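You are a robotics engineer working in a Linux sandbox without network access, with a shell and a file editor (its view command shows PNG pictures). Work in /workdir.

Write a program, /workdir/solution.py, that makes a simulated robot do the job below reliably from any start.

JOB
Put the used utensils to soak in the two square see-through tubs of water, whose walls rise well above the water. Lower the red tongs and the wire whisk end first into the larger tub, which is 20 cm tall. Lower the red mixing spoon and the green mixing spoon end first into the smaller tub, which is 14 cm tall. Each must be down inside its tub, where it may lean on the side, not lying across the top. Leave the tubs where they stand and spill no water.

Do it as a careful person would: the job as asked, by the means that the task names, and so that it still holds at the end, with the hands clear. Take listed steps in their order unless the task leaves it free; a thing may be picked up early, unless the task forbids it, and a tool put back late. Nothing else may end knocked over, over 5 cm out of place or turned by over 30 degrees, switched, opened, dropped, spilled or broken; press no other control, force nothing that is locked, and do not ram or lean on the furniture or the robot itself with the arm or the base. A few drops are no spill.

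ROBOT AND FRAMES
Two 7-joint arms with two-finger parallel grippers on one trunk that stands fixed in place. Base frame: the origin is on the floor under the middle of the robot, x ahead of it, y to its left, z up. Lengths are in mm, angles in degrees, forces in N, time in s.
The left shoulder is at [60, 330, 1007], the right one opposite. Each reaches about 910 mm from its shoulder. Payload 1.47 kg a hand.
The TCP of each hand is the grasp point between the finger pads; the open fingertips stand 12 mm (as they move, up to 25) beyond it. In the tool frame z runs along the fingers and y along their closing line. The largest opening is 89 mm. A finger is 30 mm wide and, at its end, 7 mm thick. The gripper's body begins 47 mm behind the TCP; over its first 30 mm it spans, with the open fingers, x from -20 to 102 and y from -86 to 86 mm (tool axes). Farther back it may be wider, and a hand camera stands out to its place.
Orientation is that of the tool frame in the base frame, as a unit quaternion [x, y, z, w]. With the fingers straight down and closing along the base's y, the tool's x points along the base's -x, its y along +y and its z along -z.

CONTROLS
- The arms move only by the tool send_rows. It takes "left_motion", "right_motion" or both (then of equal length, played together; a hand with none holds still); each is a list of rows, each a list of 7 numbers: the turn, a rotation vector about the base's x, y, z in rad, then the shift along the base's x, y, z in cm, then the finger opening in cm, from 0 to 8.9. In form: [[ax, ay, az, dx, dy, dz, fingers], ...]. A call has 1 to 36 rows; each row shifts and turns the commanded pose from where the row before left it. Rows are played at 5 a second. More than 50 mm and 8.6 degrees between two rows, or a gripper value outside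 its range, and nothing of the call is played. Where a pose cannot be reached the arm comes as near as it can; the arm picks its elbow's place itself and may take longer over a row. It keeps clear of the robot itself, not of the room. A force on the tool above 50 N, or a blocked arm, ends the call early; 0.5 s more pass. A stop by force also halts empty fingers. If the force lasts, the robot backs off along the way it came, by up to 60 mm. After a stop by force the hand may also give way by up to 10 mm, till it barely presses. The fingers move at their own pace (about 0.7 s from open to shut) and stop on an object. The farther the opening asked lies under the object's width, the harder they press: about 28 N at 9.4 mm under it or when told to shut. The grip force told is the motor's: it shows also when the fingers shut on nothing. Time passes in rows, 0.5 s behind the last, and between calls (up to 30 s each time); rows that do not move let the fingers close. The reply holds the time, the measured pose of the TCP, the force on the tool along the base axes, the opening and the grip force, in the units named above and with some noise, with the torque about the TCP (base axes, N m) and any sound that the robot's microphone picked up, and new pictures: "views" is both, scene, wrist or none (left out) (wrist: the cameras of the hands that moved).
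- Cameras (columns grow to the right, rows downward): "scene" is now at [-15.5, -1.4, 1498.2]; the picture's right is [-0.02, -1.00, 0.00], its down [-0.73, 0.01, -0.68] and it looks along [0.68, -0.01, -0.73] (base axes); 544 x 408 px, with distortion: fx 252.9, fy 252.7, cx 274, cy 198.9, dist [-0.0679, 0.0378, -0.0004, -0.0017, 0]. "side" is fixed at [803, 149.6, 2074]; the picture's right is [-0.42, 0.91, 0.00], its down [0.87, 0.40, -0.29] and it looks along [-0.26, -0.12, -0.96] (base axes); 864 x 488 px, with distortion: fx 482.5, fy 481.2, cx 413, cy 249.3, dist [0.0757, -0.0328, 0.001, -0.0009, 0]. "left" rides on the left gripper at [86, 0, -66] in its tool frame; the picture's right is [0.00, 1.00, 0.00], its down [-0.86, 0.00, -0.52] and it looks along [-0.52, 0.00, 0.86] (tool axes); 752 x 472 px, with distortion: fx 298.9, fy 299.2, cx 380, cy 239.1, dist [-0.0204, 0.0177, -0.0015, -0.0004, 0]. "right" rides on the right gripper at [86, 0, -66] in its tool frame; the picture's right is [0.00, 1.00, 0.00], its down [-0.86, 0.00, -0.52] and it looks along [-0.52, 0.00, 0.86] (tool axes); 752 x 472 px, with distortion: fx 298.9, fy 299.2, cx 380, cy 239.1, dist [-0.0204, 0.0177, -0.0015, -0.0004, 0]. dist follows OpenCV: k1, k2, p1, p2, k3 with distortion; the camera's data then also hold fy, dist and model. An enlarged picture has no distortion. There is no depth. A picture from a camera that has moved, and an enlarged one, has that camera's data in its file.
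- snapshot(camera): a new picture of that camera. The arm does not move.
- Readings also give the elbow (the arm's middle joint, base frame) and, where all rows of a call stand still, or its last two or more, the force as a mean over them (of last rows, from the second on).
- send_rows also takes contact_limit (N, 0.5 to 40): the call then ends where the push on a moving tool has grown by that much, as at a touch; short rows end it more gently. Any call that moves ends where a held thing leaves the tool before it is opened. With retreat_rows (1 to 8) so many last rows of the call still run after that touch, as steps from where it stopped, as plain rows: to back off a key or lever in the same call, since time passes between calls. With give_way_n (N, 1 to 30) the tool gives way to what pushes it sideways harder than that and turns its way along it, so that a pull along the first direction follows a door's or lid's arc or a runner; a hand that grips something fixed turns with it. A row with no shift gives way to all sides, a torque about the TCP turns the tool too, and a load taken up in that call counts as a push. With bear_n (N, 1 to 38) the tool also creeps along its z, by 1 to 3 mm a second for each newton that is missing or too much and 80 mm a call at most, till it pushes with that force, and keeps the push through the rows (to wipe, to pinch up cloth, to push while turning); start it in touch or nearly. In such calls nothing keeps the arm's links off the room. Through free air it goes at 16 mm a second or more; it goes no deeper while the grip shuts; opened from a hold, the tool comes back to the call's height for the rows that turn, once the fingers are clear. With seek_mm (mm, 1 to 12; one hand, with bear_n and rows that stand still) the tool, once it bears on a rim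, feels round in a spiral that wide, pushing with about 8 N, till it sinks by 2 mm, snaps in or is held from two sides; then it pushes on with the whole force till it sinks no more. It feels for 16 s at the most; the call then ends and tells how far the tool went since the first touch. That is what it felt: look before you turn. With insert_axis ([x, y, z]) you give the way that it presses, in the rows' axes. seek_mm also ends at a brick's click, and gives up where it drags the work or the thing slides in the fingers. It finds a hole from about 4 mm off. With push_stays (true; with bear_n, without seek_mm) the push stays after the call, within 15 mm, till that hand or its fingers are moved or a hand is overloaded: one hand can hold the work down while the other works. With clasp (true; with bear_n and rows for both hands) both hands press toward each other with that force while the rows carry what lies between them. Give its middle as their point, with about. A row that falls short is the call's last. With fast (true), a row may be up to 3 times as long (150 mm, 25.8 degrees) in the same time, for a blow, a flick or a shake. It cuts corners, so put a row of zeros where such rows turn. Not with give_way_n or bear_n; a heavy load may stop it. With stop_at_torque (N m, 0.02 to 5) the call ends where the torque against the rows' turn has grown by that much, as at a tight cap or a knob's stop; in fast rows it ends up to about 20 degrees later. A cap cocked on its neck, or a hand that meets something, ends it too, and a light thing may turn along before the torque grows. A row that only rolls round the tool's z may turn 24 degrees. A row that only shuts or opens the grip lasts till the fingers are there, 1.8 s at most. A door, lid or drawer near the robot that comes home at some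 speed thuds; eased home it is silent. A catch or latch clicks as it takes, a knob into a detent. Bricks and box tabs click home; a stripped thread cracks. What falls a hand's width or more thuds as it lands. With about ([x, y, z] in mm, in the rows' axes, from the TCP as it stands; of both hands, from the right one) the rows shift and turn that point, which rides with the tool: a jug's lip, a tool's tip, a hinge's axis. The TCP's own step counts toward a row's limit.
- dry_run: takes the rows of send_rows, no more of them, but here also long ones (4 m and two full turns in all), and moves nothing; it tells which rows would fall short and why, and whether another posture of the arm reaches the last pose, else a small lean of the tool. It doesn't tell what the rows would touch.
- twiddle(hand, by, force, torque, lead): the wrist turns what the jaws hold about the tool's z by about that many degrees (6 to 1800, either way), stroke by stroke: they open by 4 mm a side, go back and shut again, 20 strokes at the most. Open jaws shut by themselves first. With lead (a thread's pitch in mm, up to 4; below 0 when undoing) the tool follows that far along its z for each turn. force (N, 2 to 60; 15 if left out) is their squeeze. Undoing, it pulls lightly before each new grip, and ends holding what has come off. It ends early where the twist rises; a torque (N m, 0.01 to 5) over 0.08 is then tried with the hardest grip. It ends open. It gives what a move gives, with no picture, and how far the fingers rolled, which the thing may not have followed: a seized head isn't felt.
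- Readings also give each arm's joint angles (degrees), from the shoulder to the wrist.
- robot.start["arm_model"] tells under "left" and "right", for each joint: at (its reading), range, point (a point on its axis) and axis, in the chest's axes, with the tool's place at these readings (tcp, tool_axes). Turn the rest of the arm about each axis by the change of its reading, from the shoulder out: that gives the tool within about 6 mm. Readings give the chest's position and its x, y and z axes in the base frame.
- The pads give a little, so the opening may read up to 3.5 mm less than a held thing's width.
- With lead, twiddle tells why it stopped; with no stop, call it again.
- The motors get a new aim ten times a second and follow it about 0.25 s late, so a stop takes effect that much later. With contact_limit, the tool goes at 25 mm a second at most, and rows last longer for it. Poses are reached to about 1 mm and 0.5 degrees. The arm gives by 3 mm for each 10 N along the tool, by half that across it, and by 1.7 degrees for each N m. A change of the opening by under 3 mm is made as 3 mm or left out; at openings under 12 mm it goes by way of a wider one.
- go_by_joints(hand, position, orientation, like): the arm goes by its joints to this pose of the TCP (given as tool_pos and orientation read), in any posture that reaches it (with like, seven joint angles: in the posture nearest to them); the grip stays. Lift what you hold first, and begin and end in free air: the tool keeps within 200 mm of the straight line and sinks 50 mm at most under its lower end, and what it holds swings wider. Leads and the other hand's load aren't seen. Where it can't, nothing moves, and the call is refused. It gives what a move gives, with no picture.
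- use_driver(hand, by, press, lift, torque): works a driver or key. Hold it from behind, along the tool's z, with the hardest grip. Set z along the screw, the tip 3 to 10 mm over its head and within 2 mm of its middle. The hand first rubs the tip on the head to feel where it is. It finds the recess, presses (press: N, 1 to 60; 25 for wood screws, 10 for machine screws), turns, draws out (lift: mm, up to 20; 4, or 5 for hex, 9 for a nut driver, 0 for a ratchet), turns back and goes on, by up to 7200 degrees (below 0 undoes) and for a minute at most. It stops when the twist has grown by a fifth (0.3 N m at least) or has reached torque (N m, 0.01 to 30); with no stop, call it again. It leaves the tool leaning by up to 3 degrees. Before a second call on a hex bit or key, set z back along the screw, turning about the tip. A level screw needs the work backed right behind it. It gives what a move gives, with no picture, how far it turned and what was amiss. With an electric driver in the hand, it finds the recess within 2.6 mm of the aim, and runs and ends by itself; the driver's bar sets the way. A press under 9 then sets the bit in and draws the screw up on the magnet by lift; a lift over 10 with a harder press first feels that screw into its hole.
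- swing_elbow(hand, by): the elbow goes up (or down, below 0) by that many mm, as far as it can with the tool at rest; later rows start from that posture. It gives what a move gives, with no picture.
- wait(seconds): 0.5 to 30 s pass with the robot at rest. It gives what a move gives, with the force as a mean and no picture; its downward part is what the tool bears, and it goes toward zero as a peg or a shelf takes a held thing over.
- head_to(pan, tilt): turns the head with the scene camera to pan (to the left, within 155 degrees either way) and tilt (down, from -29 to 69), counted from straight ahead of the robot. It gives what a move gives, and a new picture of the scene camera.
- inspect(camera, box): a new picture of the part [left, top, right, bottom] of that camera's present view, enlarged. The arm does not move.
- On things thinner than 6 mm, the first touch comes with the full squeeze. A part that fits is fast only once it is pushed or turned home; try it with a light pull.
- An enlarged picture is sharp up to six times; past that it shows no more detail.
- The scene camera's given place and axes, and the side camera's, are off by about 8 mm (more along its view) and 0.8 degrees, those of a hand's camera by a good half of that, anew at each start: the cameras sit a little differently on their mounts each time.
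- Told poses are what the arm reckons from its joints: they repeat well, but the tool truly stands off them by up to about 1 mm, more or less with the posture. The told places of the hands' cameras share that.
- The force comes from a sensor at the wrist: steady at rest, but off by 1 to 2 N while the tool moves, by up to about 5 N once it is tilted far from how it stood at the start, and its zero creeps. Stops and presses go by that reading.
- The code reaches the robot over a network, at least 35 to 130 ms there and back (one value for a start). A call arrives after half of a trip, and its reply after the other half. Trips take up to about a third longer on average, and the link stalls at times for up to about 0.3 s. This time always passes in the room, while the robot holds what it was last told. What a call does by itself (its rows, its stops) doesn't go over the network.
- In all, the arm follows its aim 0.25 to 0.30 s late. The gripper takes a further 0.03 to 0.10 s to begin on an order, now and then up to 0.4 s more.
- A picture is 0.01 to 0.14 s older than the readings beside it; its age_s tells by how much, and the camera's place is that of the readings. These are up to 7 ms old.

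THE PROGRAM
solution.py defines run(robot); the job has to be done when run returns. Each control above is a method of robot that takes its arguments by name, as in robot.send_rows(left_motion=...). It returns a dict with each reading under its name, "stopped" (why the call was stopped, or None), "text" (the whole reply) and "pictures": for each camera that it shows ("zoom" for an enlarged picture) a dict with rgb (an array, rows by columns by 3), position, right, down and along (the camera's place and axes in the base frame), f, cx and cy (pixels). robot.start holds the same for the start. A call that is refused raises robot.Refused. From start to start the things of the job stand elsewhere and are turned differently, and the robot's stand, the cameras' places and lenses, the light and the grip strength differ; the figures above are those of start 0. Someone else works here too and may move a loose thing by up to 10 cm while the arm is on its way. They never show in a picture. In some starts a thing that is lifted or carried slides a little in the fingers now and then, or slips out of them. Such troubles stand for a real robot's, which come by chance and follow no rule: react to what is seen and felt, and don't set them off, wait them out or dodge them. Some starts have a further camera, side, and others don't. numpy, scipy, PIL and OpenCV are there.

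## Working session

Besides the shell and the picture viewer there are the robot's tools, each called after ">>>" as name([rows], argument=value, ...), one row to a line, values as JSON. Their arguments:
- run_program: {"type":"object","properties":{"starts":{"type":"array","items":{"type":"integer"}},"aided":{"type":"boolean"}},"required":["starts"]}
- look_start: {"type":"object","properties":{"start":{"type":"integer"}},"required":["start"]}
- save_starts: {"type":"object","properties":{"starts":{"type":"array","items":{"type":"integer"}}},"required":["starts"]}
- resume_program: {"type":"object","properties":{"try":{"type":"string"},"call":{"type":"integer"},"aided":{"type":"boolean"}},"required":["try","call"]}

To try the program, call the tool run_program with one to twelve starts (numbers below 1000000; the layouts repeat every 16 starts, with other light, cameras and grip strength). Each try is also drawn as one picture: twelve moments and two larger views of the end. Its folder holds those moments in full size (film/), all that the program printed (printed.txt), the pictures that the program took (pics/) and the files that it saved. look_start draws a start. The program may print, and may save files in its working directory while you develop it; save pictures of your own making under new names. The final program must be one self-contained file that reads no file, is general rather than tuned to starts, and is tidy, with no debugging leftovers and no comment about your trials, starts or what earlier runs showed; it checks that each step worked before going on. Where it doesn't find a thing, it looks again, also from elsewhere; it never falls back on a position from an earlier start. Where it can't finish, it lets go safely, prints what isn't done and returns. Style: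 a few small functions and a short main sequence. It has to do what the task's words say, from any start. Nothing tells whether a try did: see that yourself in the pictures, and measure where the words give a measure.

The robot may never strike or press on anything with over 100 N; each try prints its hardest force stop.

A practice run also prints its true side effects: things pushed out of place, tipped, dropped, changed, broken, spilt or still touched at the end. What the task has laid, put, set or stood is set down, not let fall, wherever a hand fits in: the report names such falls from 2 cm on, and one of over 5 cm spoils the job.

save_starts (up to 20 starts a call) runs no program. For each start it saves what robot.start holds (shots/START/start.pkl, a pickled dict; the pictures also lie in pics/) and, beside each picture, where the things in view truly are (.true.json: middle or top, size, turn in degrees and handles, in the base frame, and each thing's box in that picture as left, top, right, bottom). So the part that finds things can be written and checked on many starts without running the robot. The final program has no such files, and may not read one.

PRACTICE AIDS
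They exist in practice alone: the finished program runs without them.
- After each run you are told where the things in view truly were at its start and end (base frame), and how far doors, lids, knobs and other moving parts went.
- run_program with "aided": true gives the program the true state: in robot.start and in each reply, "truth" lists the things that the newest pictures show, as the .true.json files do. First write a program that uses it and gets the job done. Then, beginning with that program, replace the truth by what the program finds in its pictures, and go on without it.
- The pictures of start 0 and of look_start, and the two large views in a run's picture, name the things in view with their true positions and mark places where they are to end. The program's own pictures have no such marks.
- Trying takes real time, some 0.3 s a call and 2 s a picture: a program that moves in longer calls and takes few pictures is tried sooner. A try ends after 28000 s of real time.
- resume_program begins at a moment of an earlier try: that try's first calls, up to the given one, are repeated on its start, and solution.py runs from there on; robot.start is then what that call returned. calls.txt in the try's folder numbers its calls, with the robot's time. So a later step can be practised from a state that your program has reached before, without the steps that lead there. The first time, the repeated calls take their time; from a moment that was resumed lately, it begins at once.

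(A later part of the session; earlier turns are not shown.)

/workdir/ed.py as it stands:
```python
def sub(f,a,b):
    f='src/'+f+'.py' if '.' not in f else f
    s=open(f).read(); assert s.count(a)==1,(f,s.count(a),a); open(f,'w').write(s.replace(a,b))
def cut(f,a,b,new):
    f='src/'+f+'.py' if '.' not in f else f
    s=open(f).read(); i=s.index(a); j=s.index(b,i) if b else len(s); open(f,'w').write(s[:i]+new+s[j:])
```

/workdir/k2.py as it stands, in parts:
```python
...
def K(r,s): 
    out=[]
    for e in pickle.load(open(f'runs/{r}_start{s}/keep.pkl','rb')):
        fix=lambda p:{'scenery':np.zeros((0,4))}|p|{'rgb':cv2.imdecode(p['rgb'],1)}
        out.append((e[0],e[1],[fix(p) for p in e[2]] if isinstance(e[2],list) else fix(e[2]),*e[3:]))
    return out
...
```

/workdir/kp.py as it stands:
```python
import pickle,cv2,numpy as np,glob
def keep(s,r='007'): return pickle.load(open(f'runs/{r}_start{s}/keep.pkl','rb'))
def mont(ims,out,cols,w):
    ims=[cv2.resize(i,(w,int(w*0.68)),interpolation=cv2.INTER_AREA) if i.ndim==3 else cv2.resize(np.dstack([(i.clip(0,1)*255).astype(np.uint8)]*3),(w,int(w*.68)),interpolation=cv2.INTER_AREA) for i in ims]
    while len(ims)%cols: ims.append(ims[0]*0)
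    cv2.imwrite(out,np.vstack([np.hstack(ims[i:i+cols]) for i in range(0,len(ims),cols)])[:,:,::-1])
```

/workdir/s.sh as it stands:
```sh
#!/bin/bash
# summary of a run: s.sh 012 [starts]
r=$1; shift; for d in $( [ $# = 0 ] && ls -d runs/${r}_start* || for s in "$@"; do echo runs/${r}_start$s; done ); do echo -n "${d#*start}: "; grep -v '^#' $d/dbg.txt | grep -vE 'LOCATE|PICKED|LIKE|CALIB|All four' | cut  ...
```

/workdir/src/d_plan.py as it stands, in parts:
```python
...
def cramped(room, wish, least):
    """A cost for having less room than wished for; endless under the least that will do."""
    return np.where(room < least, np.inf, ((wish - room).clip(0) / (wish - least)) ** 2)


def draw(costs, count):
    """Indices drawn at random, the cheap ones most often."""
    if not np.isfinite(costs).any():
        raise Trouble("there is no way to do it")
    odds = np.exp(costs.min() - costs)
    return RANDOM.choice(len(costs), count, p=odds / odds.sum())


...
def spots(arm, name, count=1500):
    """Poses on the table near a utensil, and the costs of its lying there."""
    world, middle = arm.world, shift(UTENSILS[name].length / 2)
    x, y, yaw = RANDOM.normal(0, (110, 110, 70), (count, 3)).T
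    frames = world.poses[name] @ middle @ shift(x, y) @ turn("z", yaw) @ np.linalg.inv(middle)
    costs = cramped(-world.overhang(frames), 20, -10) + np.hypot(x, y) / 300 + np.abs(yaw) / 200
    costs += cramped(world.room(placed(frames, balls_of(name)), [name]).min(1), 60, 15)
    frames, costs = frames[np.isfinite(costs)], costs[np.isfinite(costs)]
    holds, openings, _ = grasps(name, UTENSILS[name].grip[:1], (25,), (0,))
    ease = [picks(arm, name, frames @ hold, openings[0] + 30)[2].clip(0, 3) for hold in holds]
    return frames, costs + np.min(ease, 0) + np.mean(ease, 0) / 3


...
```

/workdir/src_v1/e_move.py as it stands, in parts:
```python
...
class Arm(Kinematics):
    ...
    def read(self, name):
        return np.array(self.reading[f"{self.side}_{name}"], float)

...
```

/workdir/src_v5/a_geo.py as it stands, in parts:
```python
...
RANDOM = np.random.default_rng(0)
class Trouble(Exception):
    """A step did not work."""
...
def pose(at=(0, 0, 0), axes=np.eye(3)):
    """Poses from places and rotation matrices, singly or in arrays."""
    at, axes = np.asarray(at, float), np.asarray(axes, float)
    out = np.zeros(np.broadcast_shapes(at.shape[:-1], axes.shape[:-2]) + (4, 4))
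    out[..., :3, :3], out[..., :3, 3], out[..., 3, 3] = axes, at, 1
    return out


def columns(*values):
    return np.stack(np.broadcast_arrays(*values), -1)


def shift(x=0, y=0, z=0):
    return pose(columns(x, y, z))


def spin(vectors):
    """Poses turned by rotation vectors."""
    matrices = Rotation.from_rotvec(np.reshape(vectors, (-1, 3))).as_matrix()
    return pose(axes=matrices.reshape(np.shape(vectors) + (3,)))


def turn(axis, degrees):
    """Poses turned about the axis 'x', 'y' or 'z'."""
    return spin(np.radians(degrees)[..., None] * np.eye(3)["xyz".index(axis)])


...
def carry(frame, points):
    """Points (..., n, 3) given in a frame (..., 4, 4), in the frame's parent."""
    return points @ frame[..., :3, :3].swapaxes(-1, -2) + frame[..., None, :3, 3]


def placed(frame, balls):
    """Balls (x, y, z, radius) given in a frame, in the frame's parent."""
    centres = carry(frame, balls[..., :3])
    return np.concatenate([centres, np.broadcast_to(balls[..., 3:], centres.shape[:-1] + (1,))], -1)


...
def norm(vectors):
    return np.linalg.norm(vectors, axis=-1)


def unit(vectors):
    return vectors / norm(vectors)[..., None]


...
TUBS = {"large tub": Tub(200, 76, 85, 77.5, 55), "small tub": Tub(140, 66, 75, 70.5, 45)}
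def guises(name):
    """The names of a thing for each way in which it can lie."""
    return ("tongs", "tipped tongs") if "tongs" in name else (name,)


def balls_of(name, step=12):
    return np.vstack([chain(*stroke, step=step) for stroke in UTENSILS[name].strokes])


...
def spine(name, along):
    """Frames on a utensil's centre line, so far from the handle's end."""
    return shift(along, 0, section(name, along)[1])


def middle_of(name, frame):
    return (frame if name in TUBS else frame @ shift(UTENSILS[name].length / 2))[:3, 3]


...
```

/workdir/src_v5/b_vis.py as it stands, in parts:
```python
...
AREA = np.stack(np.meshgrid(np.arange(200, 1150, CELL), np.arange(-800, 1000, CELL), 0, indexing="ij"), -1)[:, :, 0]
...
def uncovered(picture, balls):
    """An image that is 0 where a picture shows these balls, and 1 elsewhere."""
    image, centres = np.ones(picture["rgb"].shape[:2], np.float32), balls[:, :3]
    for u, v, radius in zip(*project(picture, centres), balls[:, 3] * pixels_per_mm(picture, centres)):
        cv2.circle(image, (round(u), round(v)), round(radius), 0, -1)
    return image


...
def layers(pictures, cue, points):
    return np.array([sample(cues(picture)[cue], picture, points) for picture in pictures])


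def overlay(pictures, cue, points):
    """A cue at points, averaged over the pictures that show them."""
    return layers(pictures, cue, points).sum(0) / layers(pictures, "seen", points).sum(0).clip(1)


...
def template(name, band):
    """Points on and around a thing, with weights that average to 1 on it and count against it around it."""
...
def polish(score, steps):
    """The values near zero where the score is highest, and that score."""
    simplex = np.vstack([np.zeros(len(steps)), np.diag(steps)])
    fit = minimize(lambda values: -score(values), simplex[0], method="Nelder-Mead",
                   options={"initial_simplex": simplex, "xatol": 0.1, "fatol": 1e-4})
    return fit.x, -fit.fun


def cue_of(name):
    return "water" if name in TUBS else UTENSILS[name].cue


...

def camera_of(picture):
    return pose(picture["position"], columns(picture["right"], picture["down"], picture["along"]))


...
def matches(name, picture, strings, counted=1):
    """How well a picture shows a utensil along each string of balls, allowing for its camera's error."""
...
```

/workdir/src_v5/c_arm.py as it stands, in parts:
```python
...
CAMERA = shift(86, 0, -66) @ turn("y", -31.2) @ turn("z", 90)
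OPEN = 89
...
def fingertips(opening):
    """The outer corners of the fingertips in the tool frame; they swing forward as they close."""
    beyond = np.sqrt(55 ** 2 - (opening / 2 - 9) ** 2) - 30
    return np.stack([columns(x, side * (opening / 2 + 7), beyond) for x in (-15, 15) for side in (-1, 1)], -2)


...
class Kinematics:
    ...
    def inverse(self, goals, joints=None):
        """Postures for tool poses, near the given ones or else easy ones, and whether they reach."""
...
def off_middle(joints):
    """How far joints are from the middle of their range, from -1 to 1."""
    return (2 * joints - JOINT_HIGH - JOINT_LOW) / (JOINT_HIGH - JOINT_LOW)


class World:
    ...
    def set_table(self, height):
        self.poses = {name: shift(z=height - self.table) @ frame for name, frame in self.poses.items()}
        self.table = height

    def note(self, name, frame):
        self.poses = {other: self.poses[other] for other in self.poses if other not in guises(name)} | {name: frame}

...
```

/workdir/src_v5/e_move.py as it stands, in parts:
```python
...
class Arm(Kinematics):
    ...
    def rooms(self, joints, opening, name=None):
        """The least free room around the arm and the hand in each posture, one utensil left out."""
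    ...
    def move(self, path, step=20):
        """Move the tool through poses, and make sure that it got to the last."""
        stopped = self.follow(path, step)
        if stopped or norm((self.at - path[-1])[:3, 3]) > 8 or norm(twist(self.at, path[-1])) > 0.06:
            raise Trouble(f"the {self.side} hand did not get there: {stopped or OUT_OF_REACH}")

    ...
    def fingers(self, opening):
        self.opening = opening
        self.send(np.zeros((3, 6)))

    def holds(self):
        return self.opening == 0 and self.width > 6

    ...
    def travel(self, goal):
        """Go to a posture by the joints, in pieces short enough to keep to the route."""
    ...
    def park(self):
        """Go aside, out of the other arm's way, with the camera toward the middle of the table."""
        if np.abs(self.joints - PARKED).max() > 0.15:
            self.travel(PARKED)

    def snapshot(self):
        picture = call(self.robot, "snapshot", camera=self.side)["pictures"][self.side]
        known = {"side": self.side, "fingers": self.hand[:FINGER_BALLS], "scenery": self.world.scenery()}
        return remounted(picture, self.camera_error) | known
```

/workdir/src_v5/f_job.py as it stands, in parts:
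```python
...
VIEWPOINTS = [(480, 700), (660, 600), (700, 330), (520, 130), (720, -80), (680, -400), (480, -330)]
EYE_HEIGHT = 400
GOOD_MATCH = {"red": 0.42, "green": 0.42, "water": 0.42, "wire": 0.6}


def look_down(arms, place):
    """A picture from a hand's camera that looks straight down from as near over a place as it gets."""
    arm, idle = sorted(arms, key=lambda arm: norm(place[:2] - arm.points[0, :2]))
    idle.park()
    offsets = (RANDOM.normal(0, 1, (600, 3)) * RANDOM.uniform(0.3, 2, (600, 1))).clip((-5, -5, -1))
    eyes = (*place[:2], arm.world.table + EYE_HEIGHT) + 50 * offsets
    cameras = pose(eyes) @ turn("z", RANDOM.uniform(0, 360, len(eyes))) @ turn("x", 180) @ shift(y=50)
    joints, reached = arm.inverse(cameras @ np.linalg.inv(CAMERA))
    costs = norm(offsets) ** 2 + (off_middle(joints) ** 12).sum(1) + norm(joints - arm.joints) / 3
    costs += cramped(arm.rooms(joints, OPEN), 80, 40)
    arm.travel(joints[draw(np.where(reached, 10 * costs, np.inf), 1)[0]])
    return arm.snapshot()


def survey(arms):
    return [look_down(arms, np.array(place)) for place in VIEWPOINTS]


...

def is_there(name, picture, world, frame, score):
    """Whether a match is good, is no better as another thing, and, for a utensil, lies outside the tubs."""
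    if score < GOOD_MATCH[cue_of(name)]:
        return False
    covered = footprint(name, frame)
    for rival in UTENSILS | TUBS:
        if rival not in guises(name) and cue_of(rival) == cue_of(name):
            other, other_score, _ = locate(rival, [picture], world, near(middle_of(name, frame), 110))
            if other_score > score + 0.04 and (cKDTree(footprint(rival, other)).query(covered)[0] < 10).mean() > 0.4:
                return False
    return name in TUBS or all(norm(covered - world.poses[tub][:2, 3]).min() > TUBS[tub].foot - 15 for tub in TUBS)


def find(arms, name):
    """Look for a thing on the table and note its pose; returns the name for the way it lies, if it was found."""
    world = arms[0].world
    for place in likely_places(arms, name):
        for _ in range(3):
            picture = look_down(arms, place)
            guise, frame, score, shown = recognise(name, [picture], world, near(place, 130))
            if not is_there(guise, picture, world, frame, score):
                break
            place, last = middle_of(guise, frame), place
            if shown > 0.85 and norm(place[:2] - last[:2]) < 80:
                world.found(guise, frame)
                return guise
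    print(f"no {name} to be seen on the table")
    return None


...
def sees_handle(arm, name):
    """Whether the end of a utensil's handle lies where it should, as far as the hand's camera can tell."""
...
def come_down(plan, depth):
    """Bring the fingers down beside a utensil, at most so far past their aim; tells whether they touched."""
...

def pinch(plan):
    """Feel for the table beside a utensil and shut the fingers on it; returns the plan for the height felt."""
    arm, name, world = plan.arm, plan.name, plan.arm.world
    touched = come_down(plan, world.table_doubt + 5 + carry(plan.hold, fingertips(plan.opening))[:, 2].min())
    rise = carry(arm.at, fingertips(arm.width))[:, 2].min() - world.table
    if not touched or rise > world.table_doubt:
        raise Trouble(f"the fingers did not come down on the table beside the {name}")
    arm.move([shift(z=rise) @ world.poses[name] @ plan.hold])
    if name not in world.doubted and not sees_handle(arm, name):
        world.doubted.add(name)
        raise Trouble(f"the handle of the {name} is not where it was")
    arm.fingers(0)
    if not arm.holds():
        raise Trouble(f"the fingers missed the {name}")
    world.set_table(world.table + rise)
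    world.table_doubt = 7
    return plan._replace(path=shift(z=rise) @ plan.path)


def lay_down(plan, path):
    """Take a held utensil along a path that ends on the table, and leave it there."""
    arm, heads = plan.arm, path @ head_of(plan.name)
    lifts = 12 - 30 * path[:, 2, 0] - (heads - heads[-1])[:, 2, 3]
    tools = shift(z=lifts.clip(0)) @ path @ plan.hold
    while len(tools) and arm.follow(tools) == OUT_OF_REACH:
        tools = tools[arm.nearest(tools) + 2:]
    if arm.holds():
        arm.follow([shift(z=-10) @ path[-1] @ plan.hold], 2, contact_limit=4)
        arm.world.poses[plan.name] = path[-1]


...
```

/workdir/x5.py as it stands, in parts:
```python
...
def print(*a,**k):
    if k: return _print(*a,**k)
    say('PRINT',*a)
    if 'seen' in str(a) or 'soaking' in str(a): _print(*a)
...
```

```bash
cd /workdir && ./s.sh 026
```

```text
164: | to/l slide 1.5 | to/l 1.7 H-0 D+7 T | wh/l 2.4 H-0 D+5 T | re/r 0.3 H-0 D-6 T | gr/r 0.3 H-4,5 L H-2 D-3 T | 1360 
165: | wh/l 2.5 H-2 D-6 T | to/l slide 2.5 | to/l 1.7 SLIP5 F !! no tongs to be seen on the table | re/l 0.4 H-6 L H-6 D-9 T | gr/r 2.0 MOVED F | gr/r slide 1.4 | gr/r 0.9 SLIP12 F | gr/r slide 1.3 | gr/r 0.8 H6 L H6 D+1 T !! Not seen in their tubs: tongs | 2162 
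166: | to/r 1.5 H-0 D+8 T | wh/l slide 2.1 | wh/l 1.8 H4 L H4 D-3 T | re/r 1.1 H-2 D-2 T | gr/r 1.2 H-0 D+78 H-4 L H-4 D-2 T | 1374 
167: | to/l slide 1.4 | to/l 2.2 H-0 D+2 T | wh/l 2.6 H4 L H4 D+1 T | re/l 1.3 H2 D-3 T | gr/r 0.8 H-4 L H-4 D-4 T | 1388 
168: | to/l 2.2 H-0 D+4 T | wh/l slide 2.2 | wh/l 2.1 H-2 D+0 T | re/l 0.6 H8 L H8 D-1 T | gr/r 0.7 H2 D-1 T | 1278 
169: | to/r 1.8 MOVED F | to/l 1.5 H-2 D+4 T | wh/l 1.9 SLIP10 F | wh/l 1.9 H-2 D-6 T | re/r 1.2 H-0 D+4 T | gr/r 1.0 H-8 L H-8 D-7 T | 1487 
170: | to/l slide 1.1 | to/l 1.9 H-0 D-5 T | wh/l slide 2.0 LOST large tub | wh/l 2.4 SLIP15 F | wh/l 2.0 H-2 D-2 T | re/r 1.5 SLIP21 F | re/r 0.8 SLIP6 F | re/r 0.9 H-6 L H-4 D-7 T | gr/r 2.2 SLIP5 F | gr/r 2.2 H-6 L H-8 D-5 T | 1875 
171: | to/l slide 1.2 | to/l 1.1 MOVED F | to/l 1.3 H2 D+7 T | wh/l 1.9 H-0 D+4 T | re/l 0.8 H-4,10 L H2 L H2 D+3 T | gr/r 0.2 H-2 D-4 T | 1437 
173: | to/l 1.8 !! the fingers missed the tongs F | to/l slide 1.4 | to/l 1.2 H2 D+7 T | wh/l slide 1.8 | wh/l 1.8 H-4 L H-2 D-3 T | re/r 0.3 H2 D-2 T | gr/r slide 0.8 | gr/r 0.6 H-6 L H-6 D+3 T | 1781 
174: | to/l 2.7 H-6 L H-6 D+3 T | wh/l 2.0 MOVED F | wh/l 1.7 SLIP20 F | wh/l slide 2.4 | wh/l 1.8 SLIP34 F | wh/l slide 5.6 | wh/l slide 1.9 | wh/l 1.7 SLIP6 T | wh/l 1.7 !! the fingers did not come down on the table beside the whisk F | wh/l 1.8 !! the fingers did not come down on the table beside the whisk F | wh/l 1.7 !! the fingers did not come down on the table beside the whisk F | wh/l 1.7 !! the fingers did not come down on the table beside the whisk F | wh/l 1.8 !! the fingers did not come down on the table beside the whisk F | wh/l 2.1 !! the fingers did not come down on the table beside the whisk F | wh/l 1.8 !! the fingers did not come down on the table beside the whisk F | wh/l 1.7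 !! the fingers did not come down on the table beside the whisk F | wh/l 1.8 !! the fingers did not come down on the table beside the whisk F | wh/l 2.0 !! the fingers did not come down on the table beside the whisk F | wh/l 1.8 !! the fingers did not come down on the table beside the whisk F | wh/l 2.0 !! the fingers did not come down on the table beside the whisk F | re/l 0.3 H2 D+1 T | gr/r 1.5 H-4 D+15 H-18 L H-18 D+2 T !! Not seen in their tubs: whisk | 2990 
175: | to/l 2.1 H0 D+3 T | wh/l 2.1 SLIP21 F | wh/l slide 1.8 | wh/l 1.8 H-2 D-3 T | re/r 0.5 H-2 D+1 T | gr/r 0.7 H-6 L H-6 D-2 T | 1371 
176: | to/l 1.1 H0 D+10 T | wh/l slide 2.6 | wh/l 2.6 SLIP10 F | wh/l slide 2.9 | wh/l 2.9 H-2 D+60 H-2 L H-2 D+4 T | re/r 0.5 H2 D-7 T | gr/r 2.4 H-6 L H-6 D-8 T | 1507 
```

View /workdir/runs/026_start165/film.png

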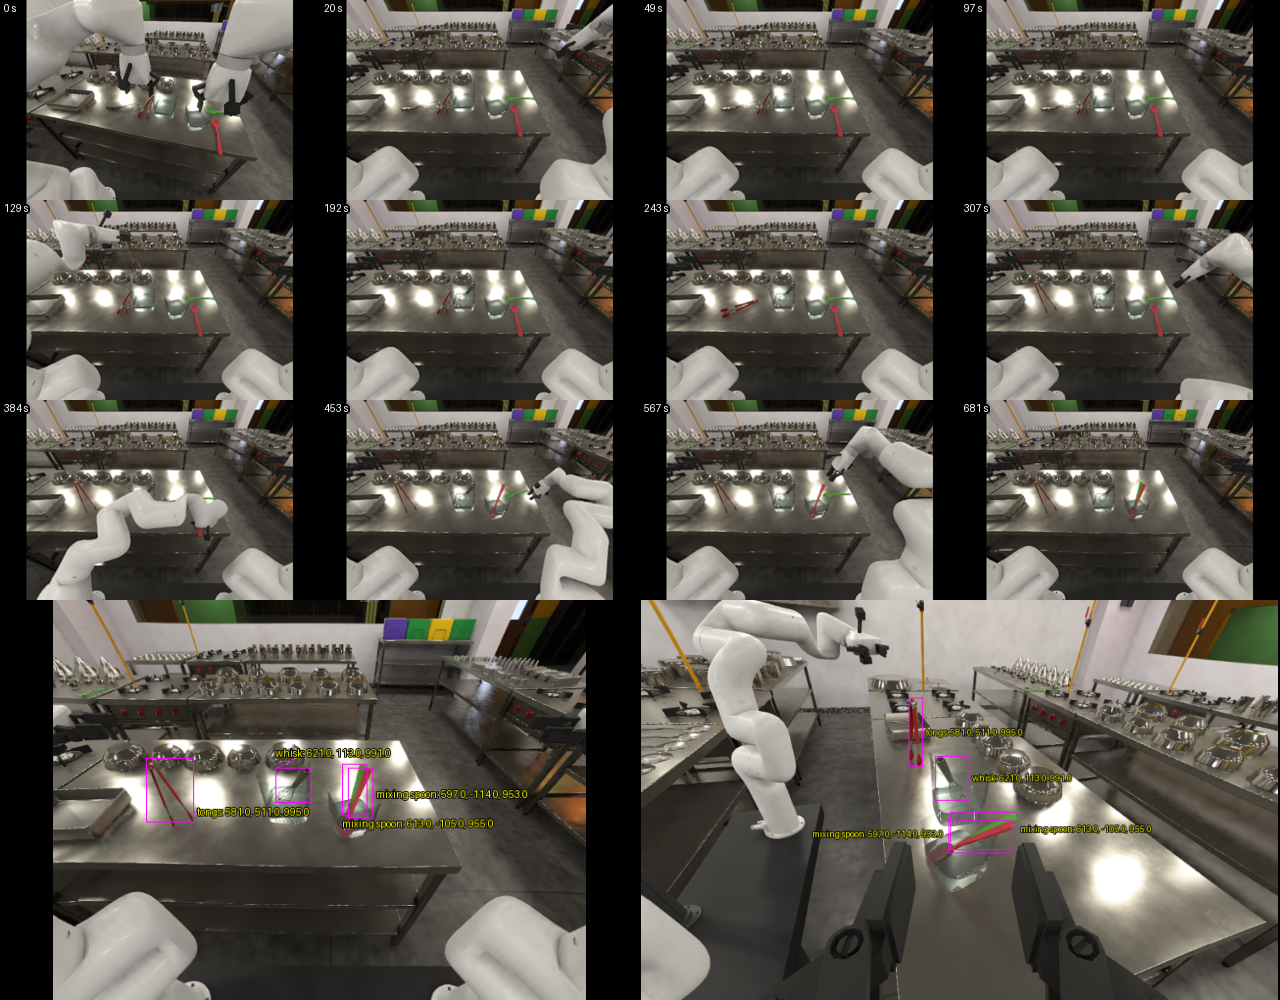

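View /workdir/runs/026_start174/film.png

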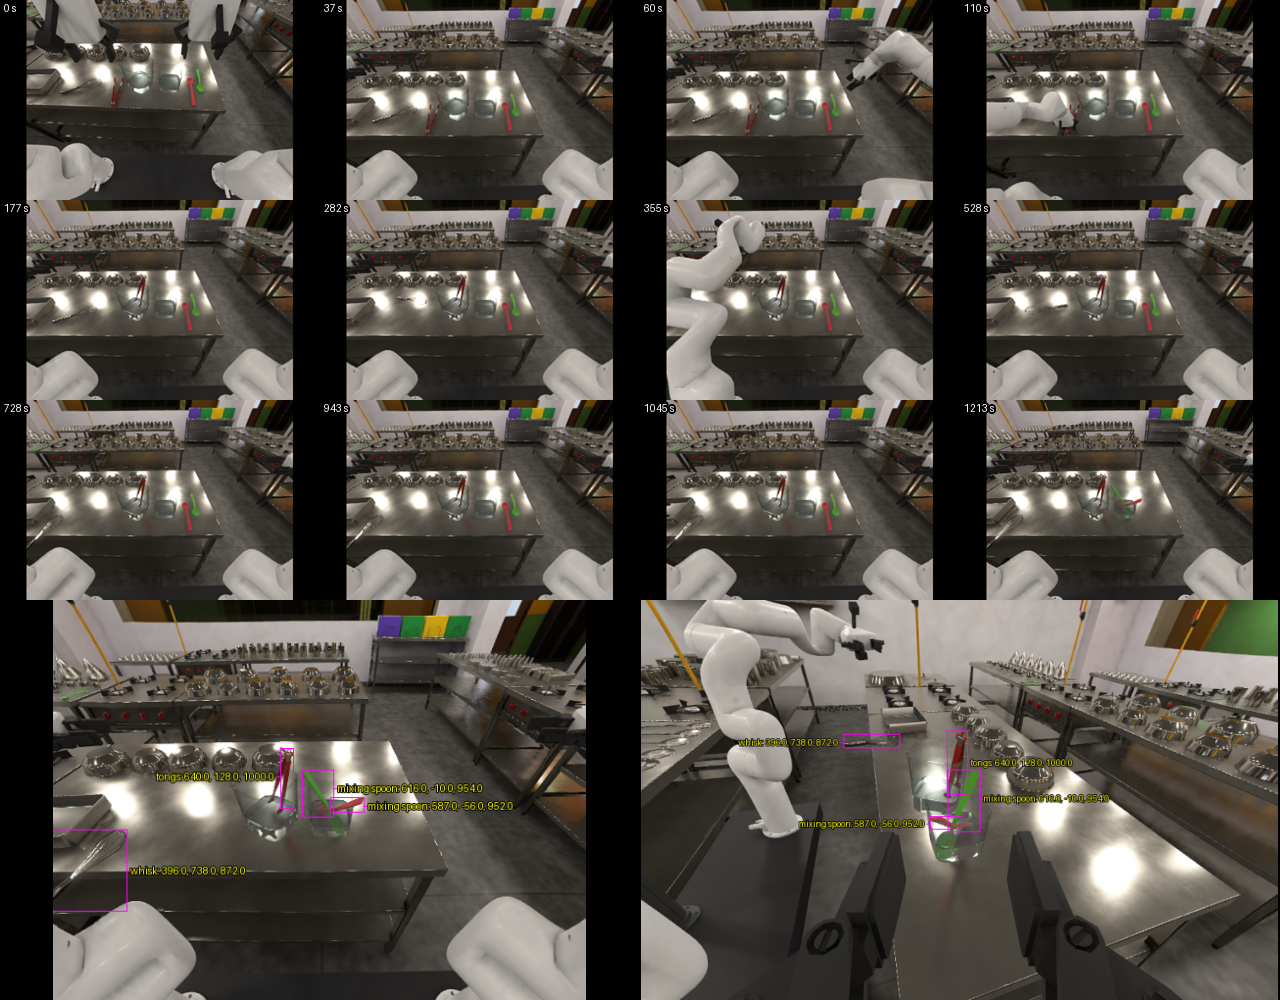

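```bash
cd /workdir && cat k2.py; grep -n -B3 -A12 'held thing' runs/026_start165/dbg.txt | head -40 | cut -c1-200; grep -E 'SOAKING whisk' runs/026_start174/dbg.txt | head -5; grep -n 'CALIB\|PICKED' runs/026_start165/dbg.txt | head -4
```

```text
from t3 import *
from kp import mont
def K(r,s): 
    out=[]
    for e in pickle.load(open(f'runs/{r}_start{s}/keep.pkl','rb')):
        fix=lambda p:{'scenery':np.zeros((0,4))}|p|{'rgb':cv2.imdecode(p['rgb'],1)}
        out.append((e[0],e[1],[fix(p) for p in e[2]] if isinstance(e[2],list) else fix(e[2]),*e[3:]))
    return out
def dots(im,p,pts,c=(255,255,0),r=3):
    for u,w in zip(*project(p,pts)): cv2.circle(im,(int(u),int(w)),r,c,-1)
    return im
150-#111 send_rows left t=257.6 p=[665.6, 395.5, 890.1] F=[-0.8, 0.3, 0.4] T=[0.02, -0.05, -0.03] w=14.7/27.8 q=[-2, 38, 1, 76, -14, 75, -53]
151-    PICKED tongs w 14.7 table 861.0
152-#112 send_rows left t=265.4 p=[570.4, 563.7, 1153.7] F=[1.4, -0.8, -1.3] T=[0.05, 0.1, 0.19] w=14.7/28.0 q=[-35, -16, 10, 137, 4, -8, 0]
153:#113 send_rows left t=266.6 p=[570.4, 563.7, 1232.1] F=[0.9, -0.7, 0.6] T=[0.01, 0.14, 0.15] w=0.0/21.3 q=[-32, -19, 7, 127, 0, 6, 3] STOP stopped in row 5 (left hand): the held thing left the too
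154:    PRINT the left hand did not get there: stopped in row 5 (left hand): the held thing left the tool; the commanded pose is now the measured one
155-#114 send_rows left t=268.2 p=[570.8, 563.6, 1232.3] F=[1.3, -0.9, 0.1] T=[0.05, 0.11, 0.2] w=59.2/0.1 q=[-32, -19, 7, 127, 0, 6, 3]
156-#115 send_rows left t=269.0 p=[570.8, 563.5, 1232.3] F=[1.4, -0.8, 0.1] T=[0.05, 0.11, 0.2] w=59.2/0.0 q=[-32, -19, 7, 127, 0, 6, 3]
157-#116 go_by_joints left t=270.9 p=[566.3, 592.0, 1316.9] F=[1.2, -0.5, 0.2] T=[0.05, 0.14, 0.09] w=59.2/0.0 q=[-37, -12, 5, 98, 21, 43, -7] dq=0
158-#117 go_by_joints left t=272.5 p=[482.3, 623.3, 1269.6] F=[0.5, -0.4, 0.9] T=[0.09, 0.15, 0.04] w=59.2/0.1 q=[-41, -3, -16, 89, 54, 86, -48] dq=11
159-#118 go_by_joints left t=274.4 p=[448.3, 478.3, 1301.4] F=[-1.4, -0.1, 0.2] T=[0.03, -0.01, 0.22] w=59.2/0.0 q=[-55, 6, -1, 90, 80, 127, -104] dq=1
160-#119 inspect {'camera': 'scene', 'box': [133, 90, 336, 242]}
161-#120 inspect {'camera': 'right', 'box': [220, 72, 540, 272]}
162-    SOAKING tongs False [-15. -15.]
163-#121 go_by_joints left t=278.6 p=[563.5, 550.9, 1166.5] F=[0.2, -0.6, 0.8] T=[0.12, 0.07, 0.02] w=59.2/0.1 q=[-38, 11, 1, 76, 31, 89, -84] dq=1
164-#122 snapshot {'camera': 'left'}
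165-    LOCATE tongs 1 score 0.11 shown 1.00 err -129 274 -58
166-    LOCATE tipped tongs 1 score 0.22 shown 1.00 [584. 507.]
--
372-#273 send_rows right t=547.4 p=[719.4, -361.8, 887.1] F=[0.3, -0.5, -0.4] T=[0.09, 0.04, 0.0] w=47.3/0.0 q=[-1, 42, -6, 70, 9, 67, 96]
373-#274 send_rows right t=549.0 p=[719.4, -361.8, 887.3] F=[0.0, -0.3, 0.1] T=[0.07, 0.03, 0.0] w=20.5/27.9 q=[-1, 42, -6, 70, 9, 67, 96]
374-    PICKED green spoon w 20.5 table 860.0
375:#275 send_rows right t=551.7 p=[775.6, -353.1, 959.1] F=[0.6, -0.4, -0.3] T=[0.05, 0.05, -0.01] w=0.0/22.4 q=[6, 44, -8, 60, -5, 65, 83] STOP stopped in row 12 (right hand): the held thing left th
376:    PRINT the right hand did not get there: stopped in row 12 (right hand): the held thing left the tool; the commanded pose is now the measured one
377-#276 send_rows right t=553.6 p=[775.7, -352.7, 959.2] F=[0.3, -0.1, -0.1] T=[0.01, 0.03, -0.01] w=47.3/0.2 q=[6, 44, -8, 60, -5, 65, 83]
378-#277 send_rows right t=555.4 p=[755.0, -356.5, 1077.0] F=[0.5, -0.3, -0.3] T=[0.06, 0.04, 0.0] w=47.3/0.1 q=[5, 43, -8, 42, -4, 84, 80]
379-#278 go_by_joints right t=557.4 p=[641.4, -430.4, 1083.7] F=[0.7, -0.6, -0.2] T=[0.1, 0.09, 0.04] w=47.3/0.1 q=[-16, 30, -4, 58, 23, 98, 19] dq=2
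380-#279 go_by_joints right t=559.4 p=[544.3, -452.8, 1172.1] F=[0.6, -1.2, -0.3] T=[0.12, 0.03, 0.1] w=47.3/0.1 q=[-37, 18, -2, 74, 52, 112, -43] dq=1
381-#280 go_by_joints right t=561.3 p=[447.9, -478.1, 1301.6] F=[1.0, -0.8, -0.7] T=[0.1, -0.03, 0.17] w=47.3/0.1 q=[-52, 6, -4, 90, 80, 127, -104] dq=4
382-#281 inspect {'camera': 'scene', 'box': [201, 117, 408, 272]}
383-#282 inspect {'camera': 'left', 'box': [244, 102, 567, 304]}
384-    SOAKING green spoon False [ -8. -15.]
385-#283 go_by_joints right t=564.5 p=[701.9, -384.6, 1156.4] F=[1.0, -0.2, -0.2] T=[0.04, 0.1, 0.07] w=47.3/0.2 q=[-16, 31, 1, 50, 29, 90, -73] dq=1
386-#284 snapshot {'camera': 'right'}
387-    LOCATE green spoon 1 score 0.82 shown 1.00 err 51 12 6
388-#285 go_by_joints right t=567.2 p=[597.2, -175.7, 1159.5] F=[0.4, -0.4, 0.1] T=[0.04, 0.04, 0.03] w=47.3/0.1 q=[2, 18, 0, 68, 31, 95, -91] dq=0
    SOAKING whisk False [-10.   1.]
    SOAKING whisk False [-15.  14.]
    SOAKING whisk False [-15.  14.]
    SOAKING whisk True [-15.  37.]
    SOAKING whisk False [ -9. -14.]
23:    CALIB 868 860.7
82:    PICKED whisk w 22.9 table 860.8
123:    PICKED tongs w 15.2 table 860.6
151:    PICKED tongs w 14.7 table 861.0
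```

```bash
cd /workdir && cat kp.py; cat > t61.py <<'EOF'
from k2 import *
k=K('026',165); S=[e[2] for e in k if e[0]=='survey']; print(len(S),[e[0] for e in k])
ims=[p['rgb'] for p in S[1]]
im=np.vstack([np.hstack([cv2.resize(i,None,fx=.55,fy=.55,interpolation=cv2.INTER_AREA) for i in (ims+[ims[0]*0]*2)[r*3:r*3+3]]) for r in range(3)])
cv2.imwrite('v.png',im[...,::-1])
EOF
python3 t61.py; grep -h 'SOAKING whisk True' runs/02[0-6]_*/dbg.txt | sed 's/.*\[//; s/\]//' | awk '{print $1,$2,($1+$2)/2}' | sort -k3 -n | head -12
```

```text
import pickle,cv2,numpy as np,glob
def keep(s,r='007'): return pickle.load(open(f'runs/{r}_start{s}/keep.pkl','rb'))
def mont(ims,out,cols,w):
    ims=[cv2.resize(i,(w,int(w*0.68)),interpolation=cv2.INTER_AREA) if i.ndim==3 else cv2.resize(np.dstack([(i.clip(0,1)*255).astype(np.uint8)]*3),(w,int(w*.68)),interpolation=cv2.INTER_AREA) for i in ims]
    while len(ims)%cols: ims.append(ims[0]*0)
    cv2.imwrite(out,np.vstack([np.hstack(ims[i:i+cols]) for i in range(0,len(ims),cols)])[:,:,::-1])
3 ['survey', 'lying', 'hold', 'soak', 'lying', 'lying', 'soak', 'survey', 'survey', 'lying', 'hold', 'hold', 'soak', 'lying', 'soak', 'soak', 'hold', 'hold', 'soak']
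-15. 37. 11
-15. 39. 12
-14. 43. 14.5
43. -12. 15.5
17. 22. 19.5
43. 38. 40.5
33. 49. 41
49. 36. 42.5
32. 54. 43
54. 34. 44
70. 28. 49
56. 46. 51
```

View /workdir/v.png

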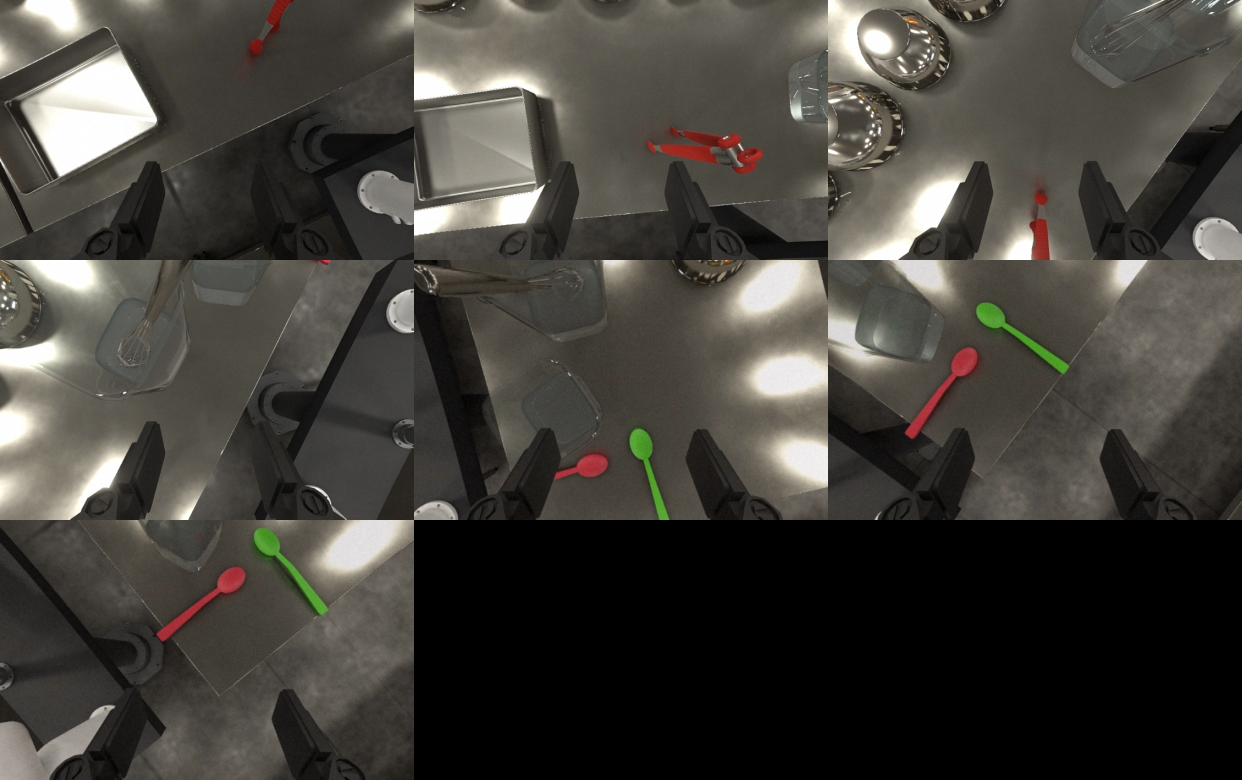

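```bash
cd /workdir && cp -r src src_v6 && python3 - <<'EOF'
from ed import *
sub('b_vis','''def camera_of(picture):''','''def locate_aloft(name, pictures, world):
    """The best pose for a utensil that may stand or lean in any way, and how well it matches."""
    others = [placed(world.poses[other], balls_of(other)) + (0, 0, 0, 8)
              for other in UTENSILS if other in world.poses and other not in guises(name)]
    pictures = [picture | {"fingers": np.vstack([picture["fingers"], *others])} for picture in pictures]
    space = AREA[::2, ::2] + columns(0, 0, world.table + np.arange(10, 280, 10))[:, None, None]
    solid = space[layers(pictures, cue_of(name), space).sum(0) > 2.2]
    if len(solid) < 20:
        return world.poses[name], 0
    points, weights = template(name, 26)

    def scores(frames, step=3):
        return overlay(pictures, cue_of(name), carry(frames, points[::step])) @ weights[::step] * step

    def moved(frame, values):
        return frame @ middle @ pose(values[:3]) @ spin(values[3:] / 100) @ np.linalg.inv(middle)

    first, second = RANDOM.choice(solid, (2, 6000))
    axes = unit(second - first + RANDOM.normal(0, 3, first.shape))
    across, middle = unit(np.cross(axes, RANDOM.normal(0, 1, axes.shape))), shift(UTENSILS[name].length / 2)
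    frames = pose(first, columns(axes, across, np.cross(axes, across)))
    frames = frames @ np.linalg.inv(spine(name, RANDOM.uniform(0, UTENSILS[name].length, len(frames))))
    fits = []
    for frame in frames[scores(frames, 23).argsort()[-6:]]:
        values, score = polish(lambda values: scores(moved(frame, values)), [10, 5, 5, 30, 5, 5])
        fits.append((moved(frame, values), score))
    return max(fits, key=lambda fit: fit[1])


def camera_of(picture):''')
cut('f_job','def look_down','def survey','''def look_down(arms, place, slant=(0, 0, 0)):
    """A picture from a hand's camera, as near over a place as it gets; the view may be slanted by a rotation."""
    arm, idle = sorted(arms, key=lambda arm: norm(place[:2] - arm.points[0, :2]))
    idle.park()
    offsets = (RANDOM.normal(0, 1, (600, 3)) * RANDOM.uniform(0.3, 2, (600, 1))).clip((-5, -5, -1))
    eyes = shift(*place[:2], arm.world.table + 150 * norm(slant)) @ spin(slant) @ pose(50 * offsets + (0, 0, EYE_HEIGHT))
    cameras = eyes @ turn("z", RANDOM.uniform(0, 360, len(eyes))) @ turn("x", 180) @ shift(y=50)
    joints, reached = arm.inverse(cameras @ np.linalg.inv(CAMERA))
    costs = norm(offsets) ** 2 + (off_middle(joints) ** 12).sum(1) + norm(joints - arm.joints) / 3
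    costs += cramped(arm.rooms(joints, OPEN), 80, 40)
    arm.travel(joints[draw(np.where(reached, 10 * costs, np.inf), 1)[0]])
    return arm.snapshot()


''') if 'def look_down' in open('src/f_job.py').read() else print('elsewhere')
EOF
grep -n 'def look_down' src/*.py
```

```text
src/f_job.py:8:def look_down(arms, place, slant=(0, 0, 0)):
```

```bash
cd /workdir && python3 - <<'EOF'
from ed import *
sub('f_job','''def look_down(arms, place, slant=(0, 0, 0)):
    """A picture from a hand's camera, as near over a place as it gets; the view may be slanted by a rotation."""''','''def look_down(arms, place, slant=np.eye(4)):
    """A picture from a hand's camera that looks down, straight or at a slant, from as near over a place as it gets."""''')
sub('f_job','''shift(*place[:2], arm.world.table + 150 * norm(slant)) @ spin(slant) @ pose(''','''shift(*place[:2], arm.world.table) @ slant @ pose(''')
sub('f_job','''EYE_HEIGHT = 400
''','''EYE_HEIGHT = 400
SLANTS = shift(z=110) @ spin(np.array([(0.65, -0.3, 0), (0, -0.75, 0), (-0.65, -0.3, 0), (0, 0, 0)]))
''')
sub('f_job','''def is_there(name, picture, world, frame, score):''','''def in_a_tub(world, name, frame):
    balls = placed(frame, balls_of(name))
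    return any((norm(balls[balls[:, 2] < world.table + tub.height - 40, :2] - world.poses[key][:2, 3])
                < tub.foot - 5).any() for key, tub in TUBS.items())


def is_there(name, picture, world, frame, score):''')
sub('f_job','''    return name in TUBS or all(norm(covered - world.poses[tub][:2, 3]).min() > TUBS[tub].foot - 15 for tub in TUBS)
''','''    return name in TUBS or not in_a_tub(world, name, frame)


def find_aloft(arms, name):
    """Look from all sides for a utensil that stands or leans outside the tubs; if it does, its pose is noted."""
    world, upright = arms[0].world, guises(name)[0]
    place = (middle_of(name, world.poses[name]) + world.poses[UTENSILS[name].tub][:3, 3]) / 2
    for _ in range(3):
        frame, score = locate_aloft(upright, [look_down(arms, place, slant) for slant in SLANTS], world)
        if score < GOOD_MATCH[cue_of(name)] / 2 or in_a_tub(world, upright, frame):
            return False
        place, last = middle_of(upright, frame), place
        if score > GOOD_MATCH[cue_of(name)] and norm(place[:2] - last[:2]) < 80:
            world.note(upright, frame)
            return True
    return False
''')
sub('f_job','''    print(f"no {name} to be seen on the table")
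''','''    if name in UTENSILS and find_aloft(arms, name):
        return guises(name)[0]
    print(f"no {name} to be seen on the table")
''')
sub('b_vis','''        return world.poses[name], 0
''','''        return np.eye(4), 0
''')
sub('b_vis','''    across, middle = unit(np.cross(axes, RANDOM.normal(0, 1, axes.shape))), shift(UTENSILS[name].length / 2)
''','''    across = unit(np.cross(RANDOM.normal((-1, 0, 1), 0.7, axes.shape), axes))
''')
sub('b_vis','''    points, weights = template(name, 26)

''','''    (points, weights), middle = template(name, 26), spine(name, UTENSILS[name].length / 2)

''')
sub('d_plan','''    world, middle = arm.world, shift(UTENSILS[name].length / 2)
    x, y, yaw = RANDOM.normal(0, (110, 110, 70), (count, 3)).T
    frames = world.poses[name] @ middle @ shift(x, y) @ turn("z", yaw) @ np.linalg.inv(middle)
''','''    world, now = arm.world, arm.world.poses[name]
    middle, heading = shift(*middle_of(name, now)[:2], world.table), np.degrees(np.arctan2(now[1, 0], now[0, 0]))
    x, y, yaw = RANDOM.normal(0, (110, 110, 70), (count, 3)).T
    frames = middle @ shift(x, y) @ turn("z", heading + yaw) @ shift(-UTENSILS[name].length / 2)
''')
cut('f_job','def pinch(plan)','def lay_down','''def pinch(plan):
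    """Feel for the table beside a utensil and shut the fingers on it; returns the plan for the height felt.

    Beside a handle that is aloft or juts over the edge there is no table, and the fingers go a little deeper.
    """
    arm, name, world = plan.arm, plan.name, plan.arm.world
    aim = world.poses[name] @ plan.hold
    touched = come_down(plan, world.table_doubt + 5 + carry(plan.hold, fingertips(plan.opening))[:, 2].min())
    rise = carry(arm.at, fingertips(arm.width))[:, 2].min() - world.table if touched else 0
    if rise > world.table_doubt:
        raise Trouble(f"the fingers did not come down on the table beside the {name}")
    arm.move([shift(z=rise if touched else -8) @ aim])
    if name not in world.doubted and not sees_handle(arm, name):
        world.doubted.add(name)
        raise Trouble(f"the handle of the {name} is not where it was")
    arm.fingers(0)
    if not arm.holds():
        raise Trouble(f"the fingers missed the {name}")
    if touched:
        world.set_table(world.table + rise)
        world.table_doubt = 7
    return plan._replace(path=shift(z=rise) @ plan.path)


''')
EOF
grep -n 'doubted\|borne' src/*.py
```

```text
src/c_arm.py:103:        self.borne, self.doubted, self.clutter = [], set(), np.zeros((0, 4))
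src/c_arm.py:117:        self.borne.extend(carry(frame, feet)[:, :2])
src/c_arm.py:121:        edges, feet = ConvexHull(self.borne).equations, carry(frames, columns([70, 200], 0, 0))
src/f_job.py:217:    if name not in world.doubted and not sees_handle(arm, name):
src/f_job.py:218:        world.doubted.add(name)
```

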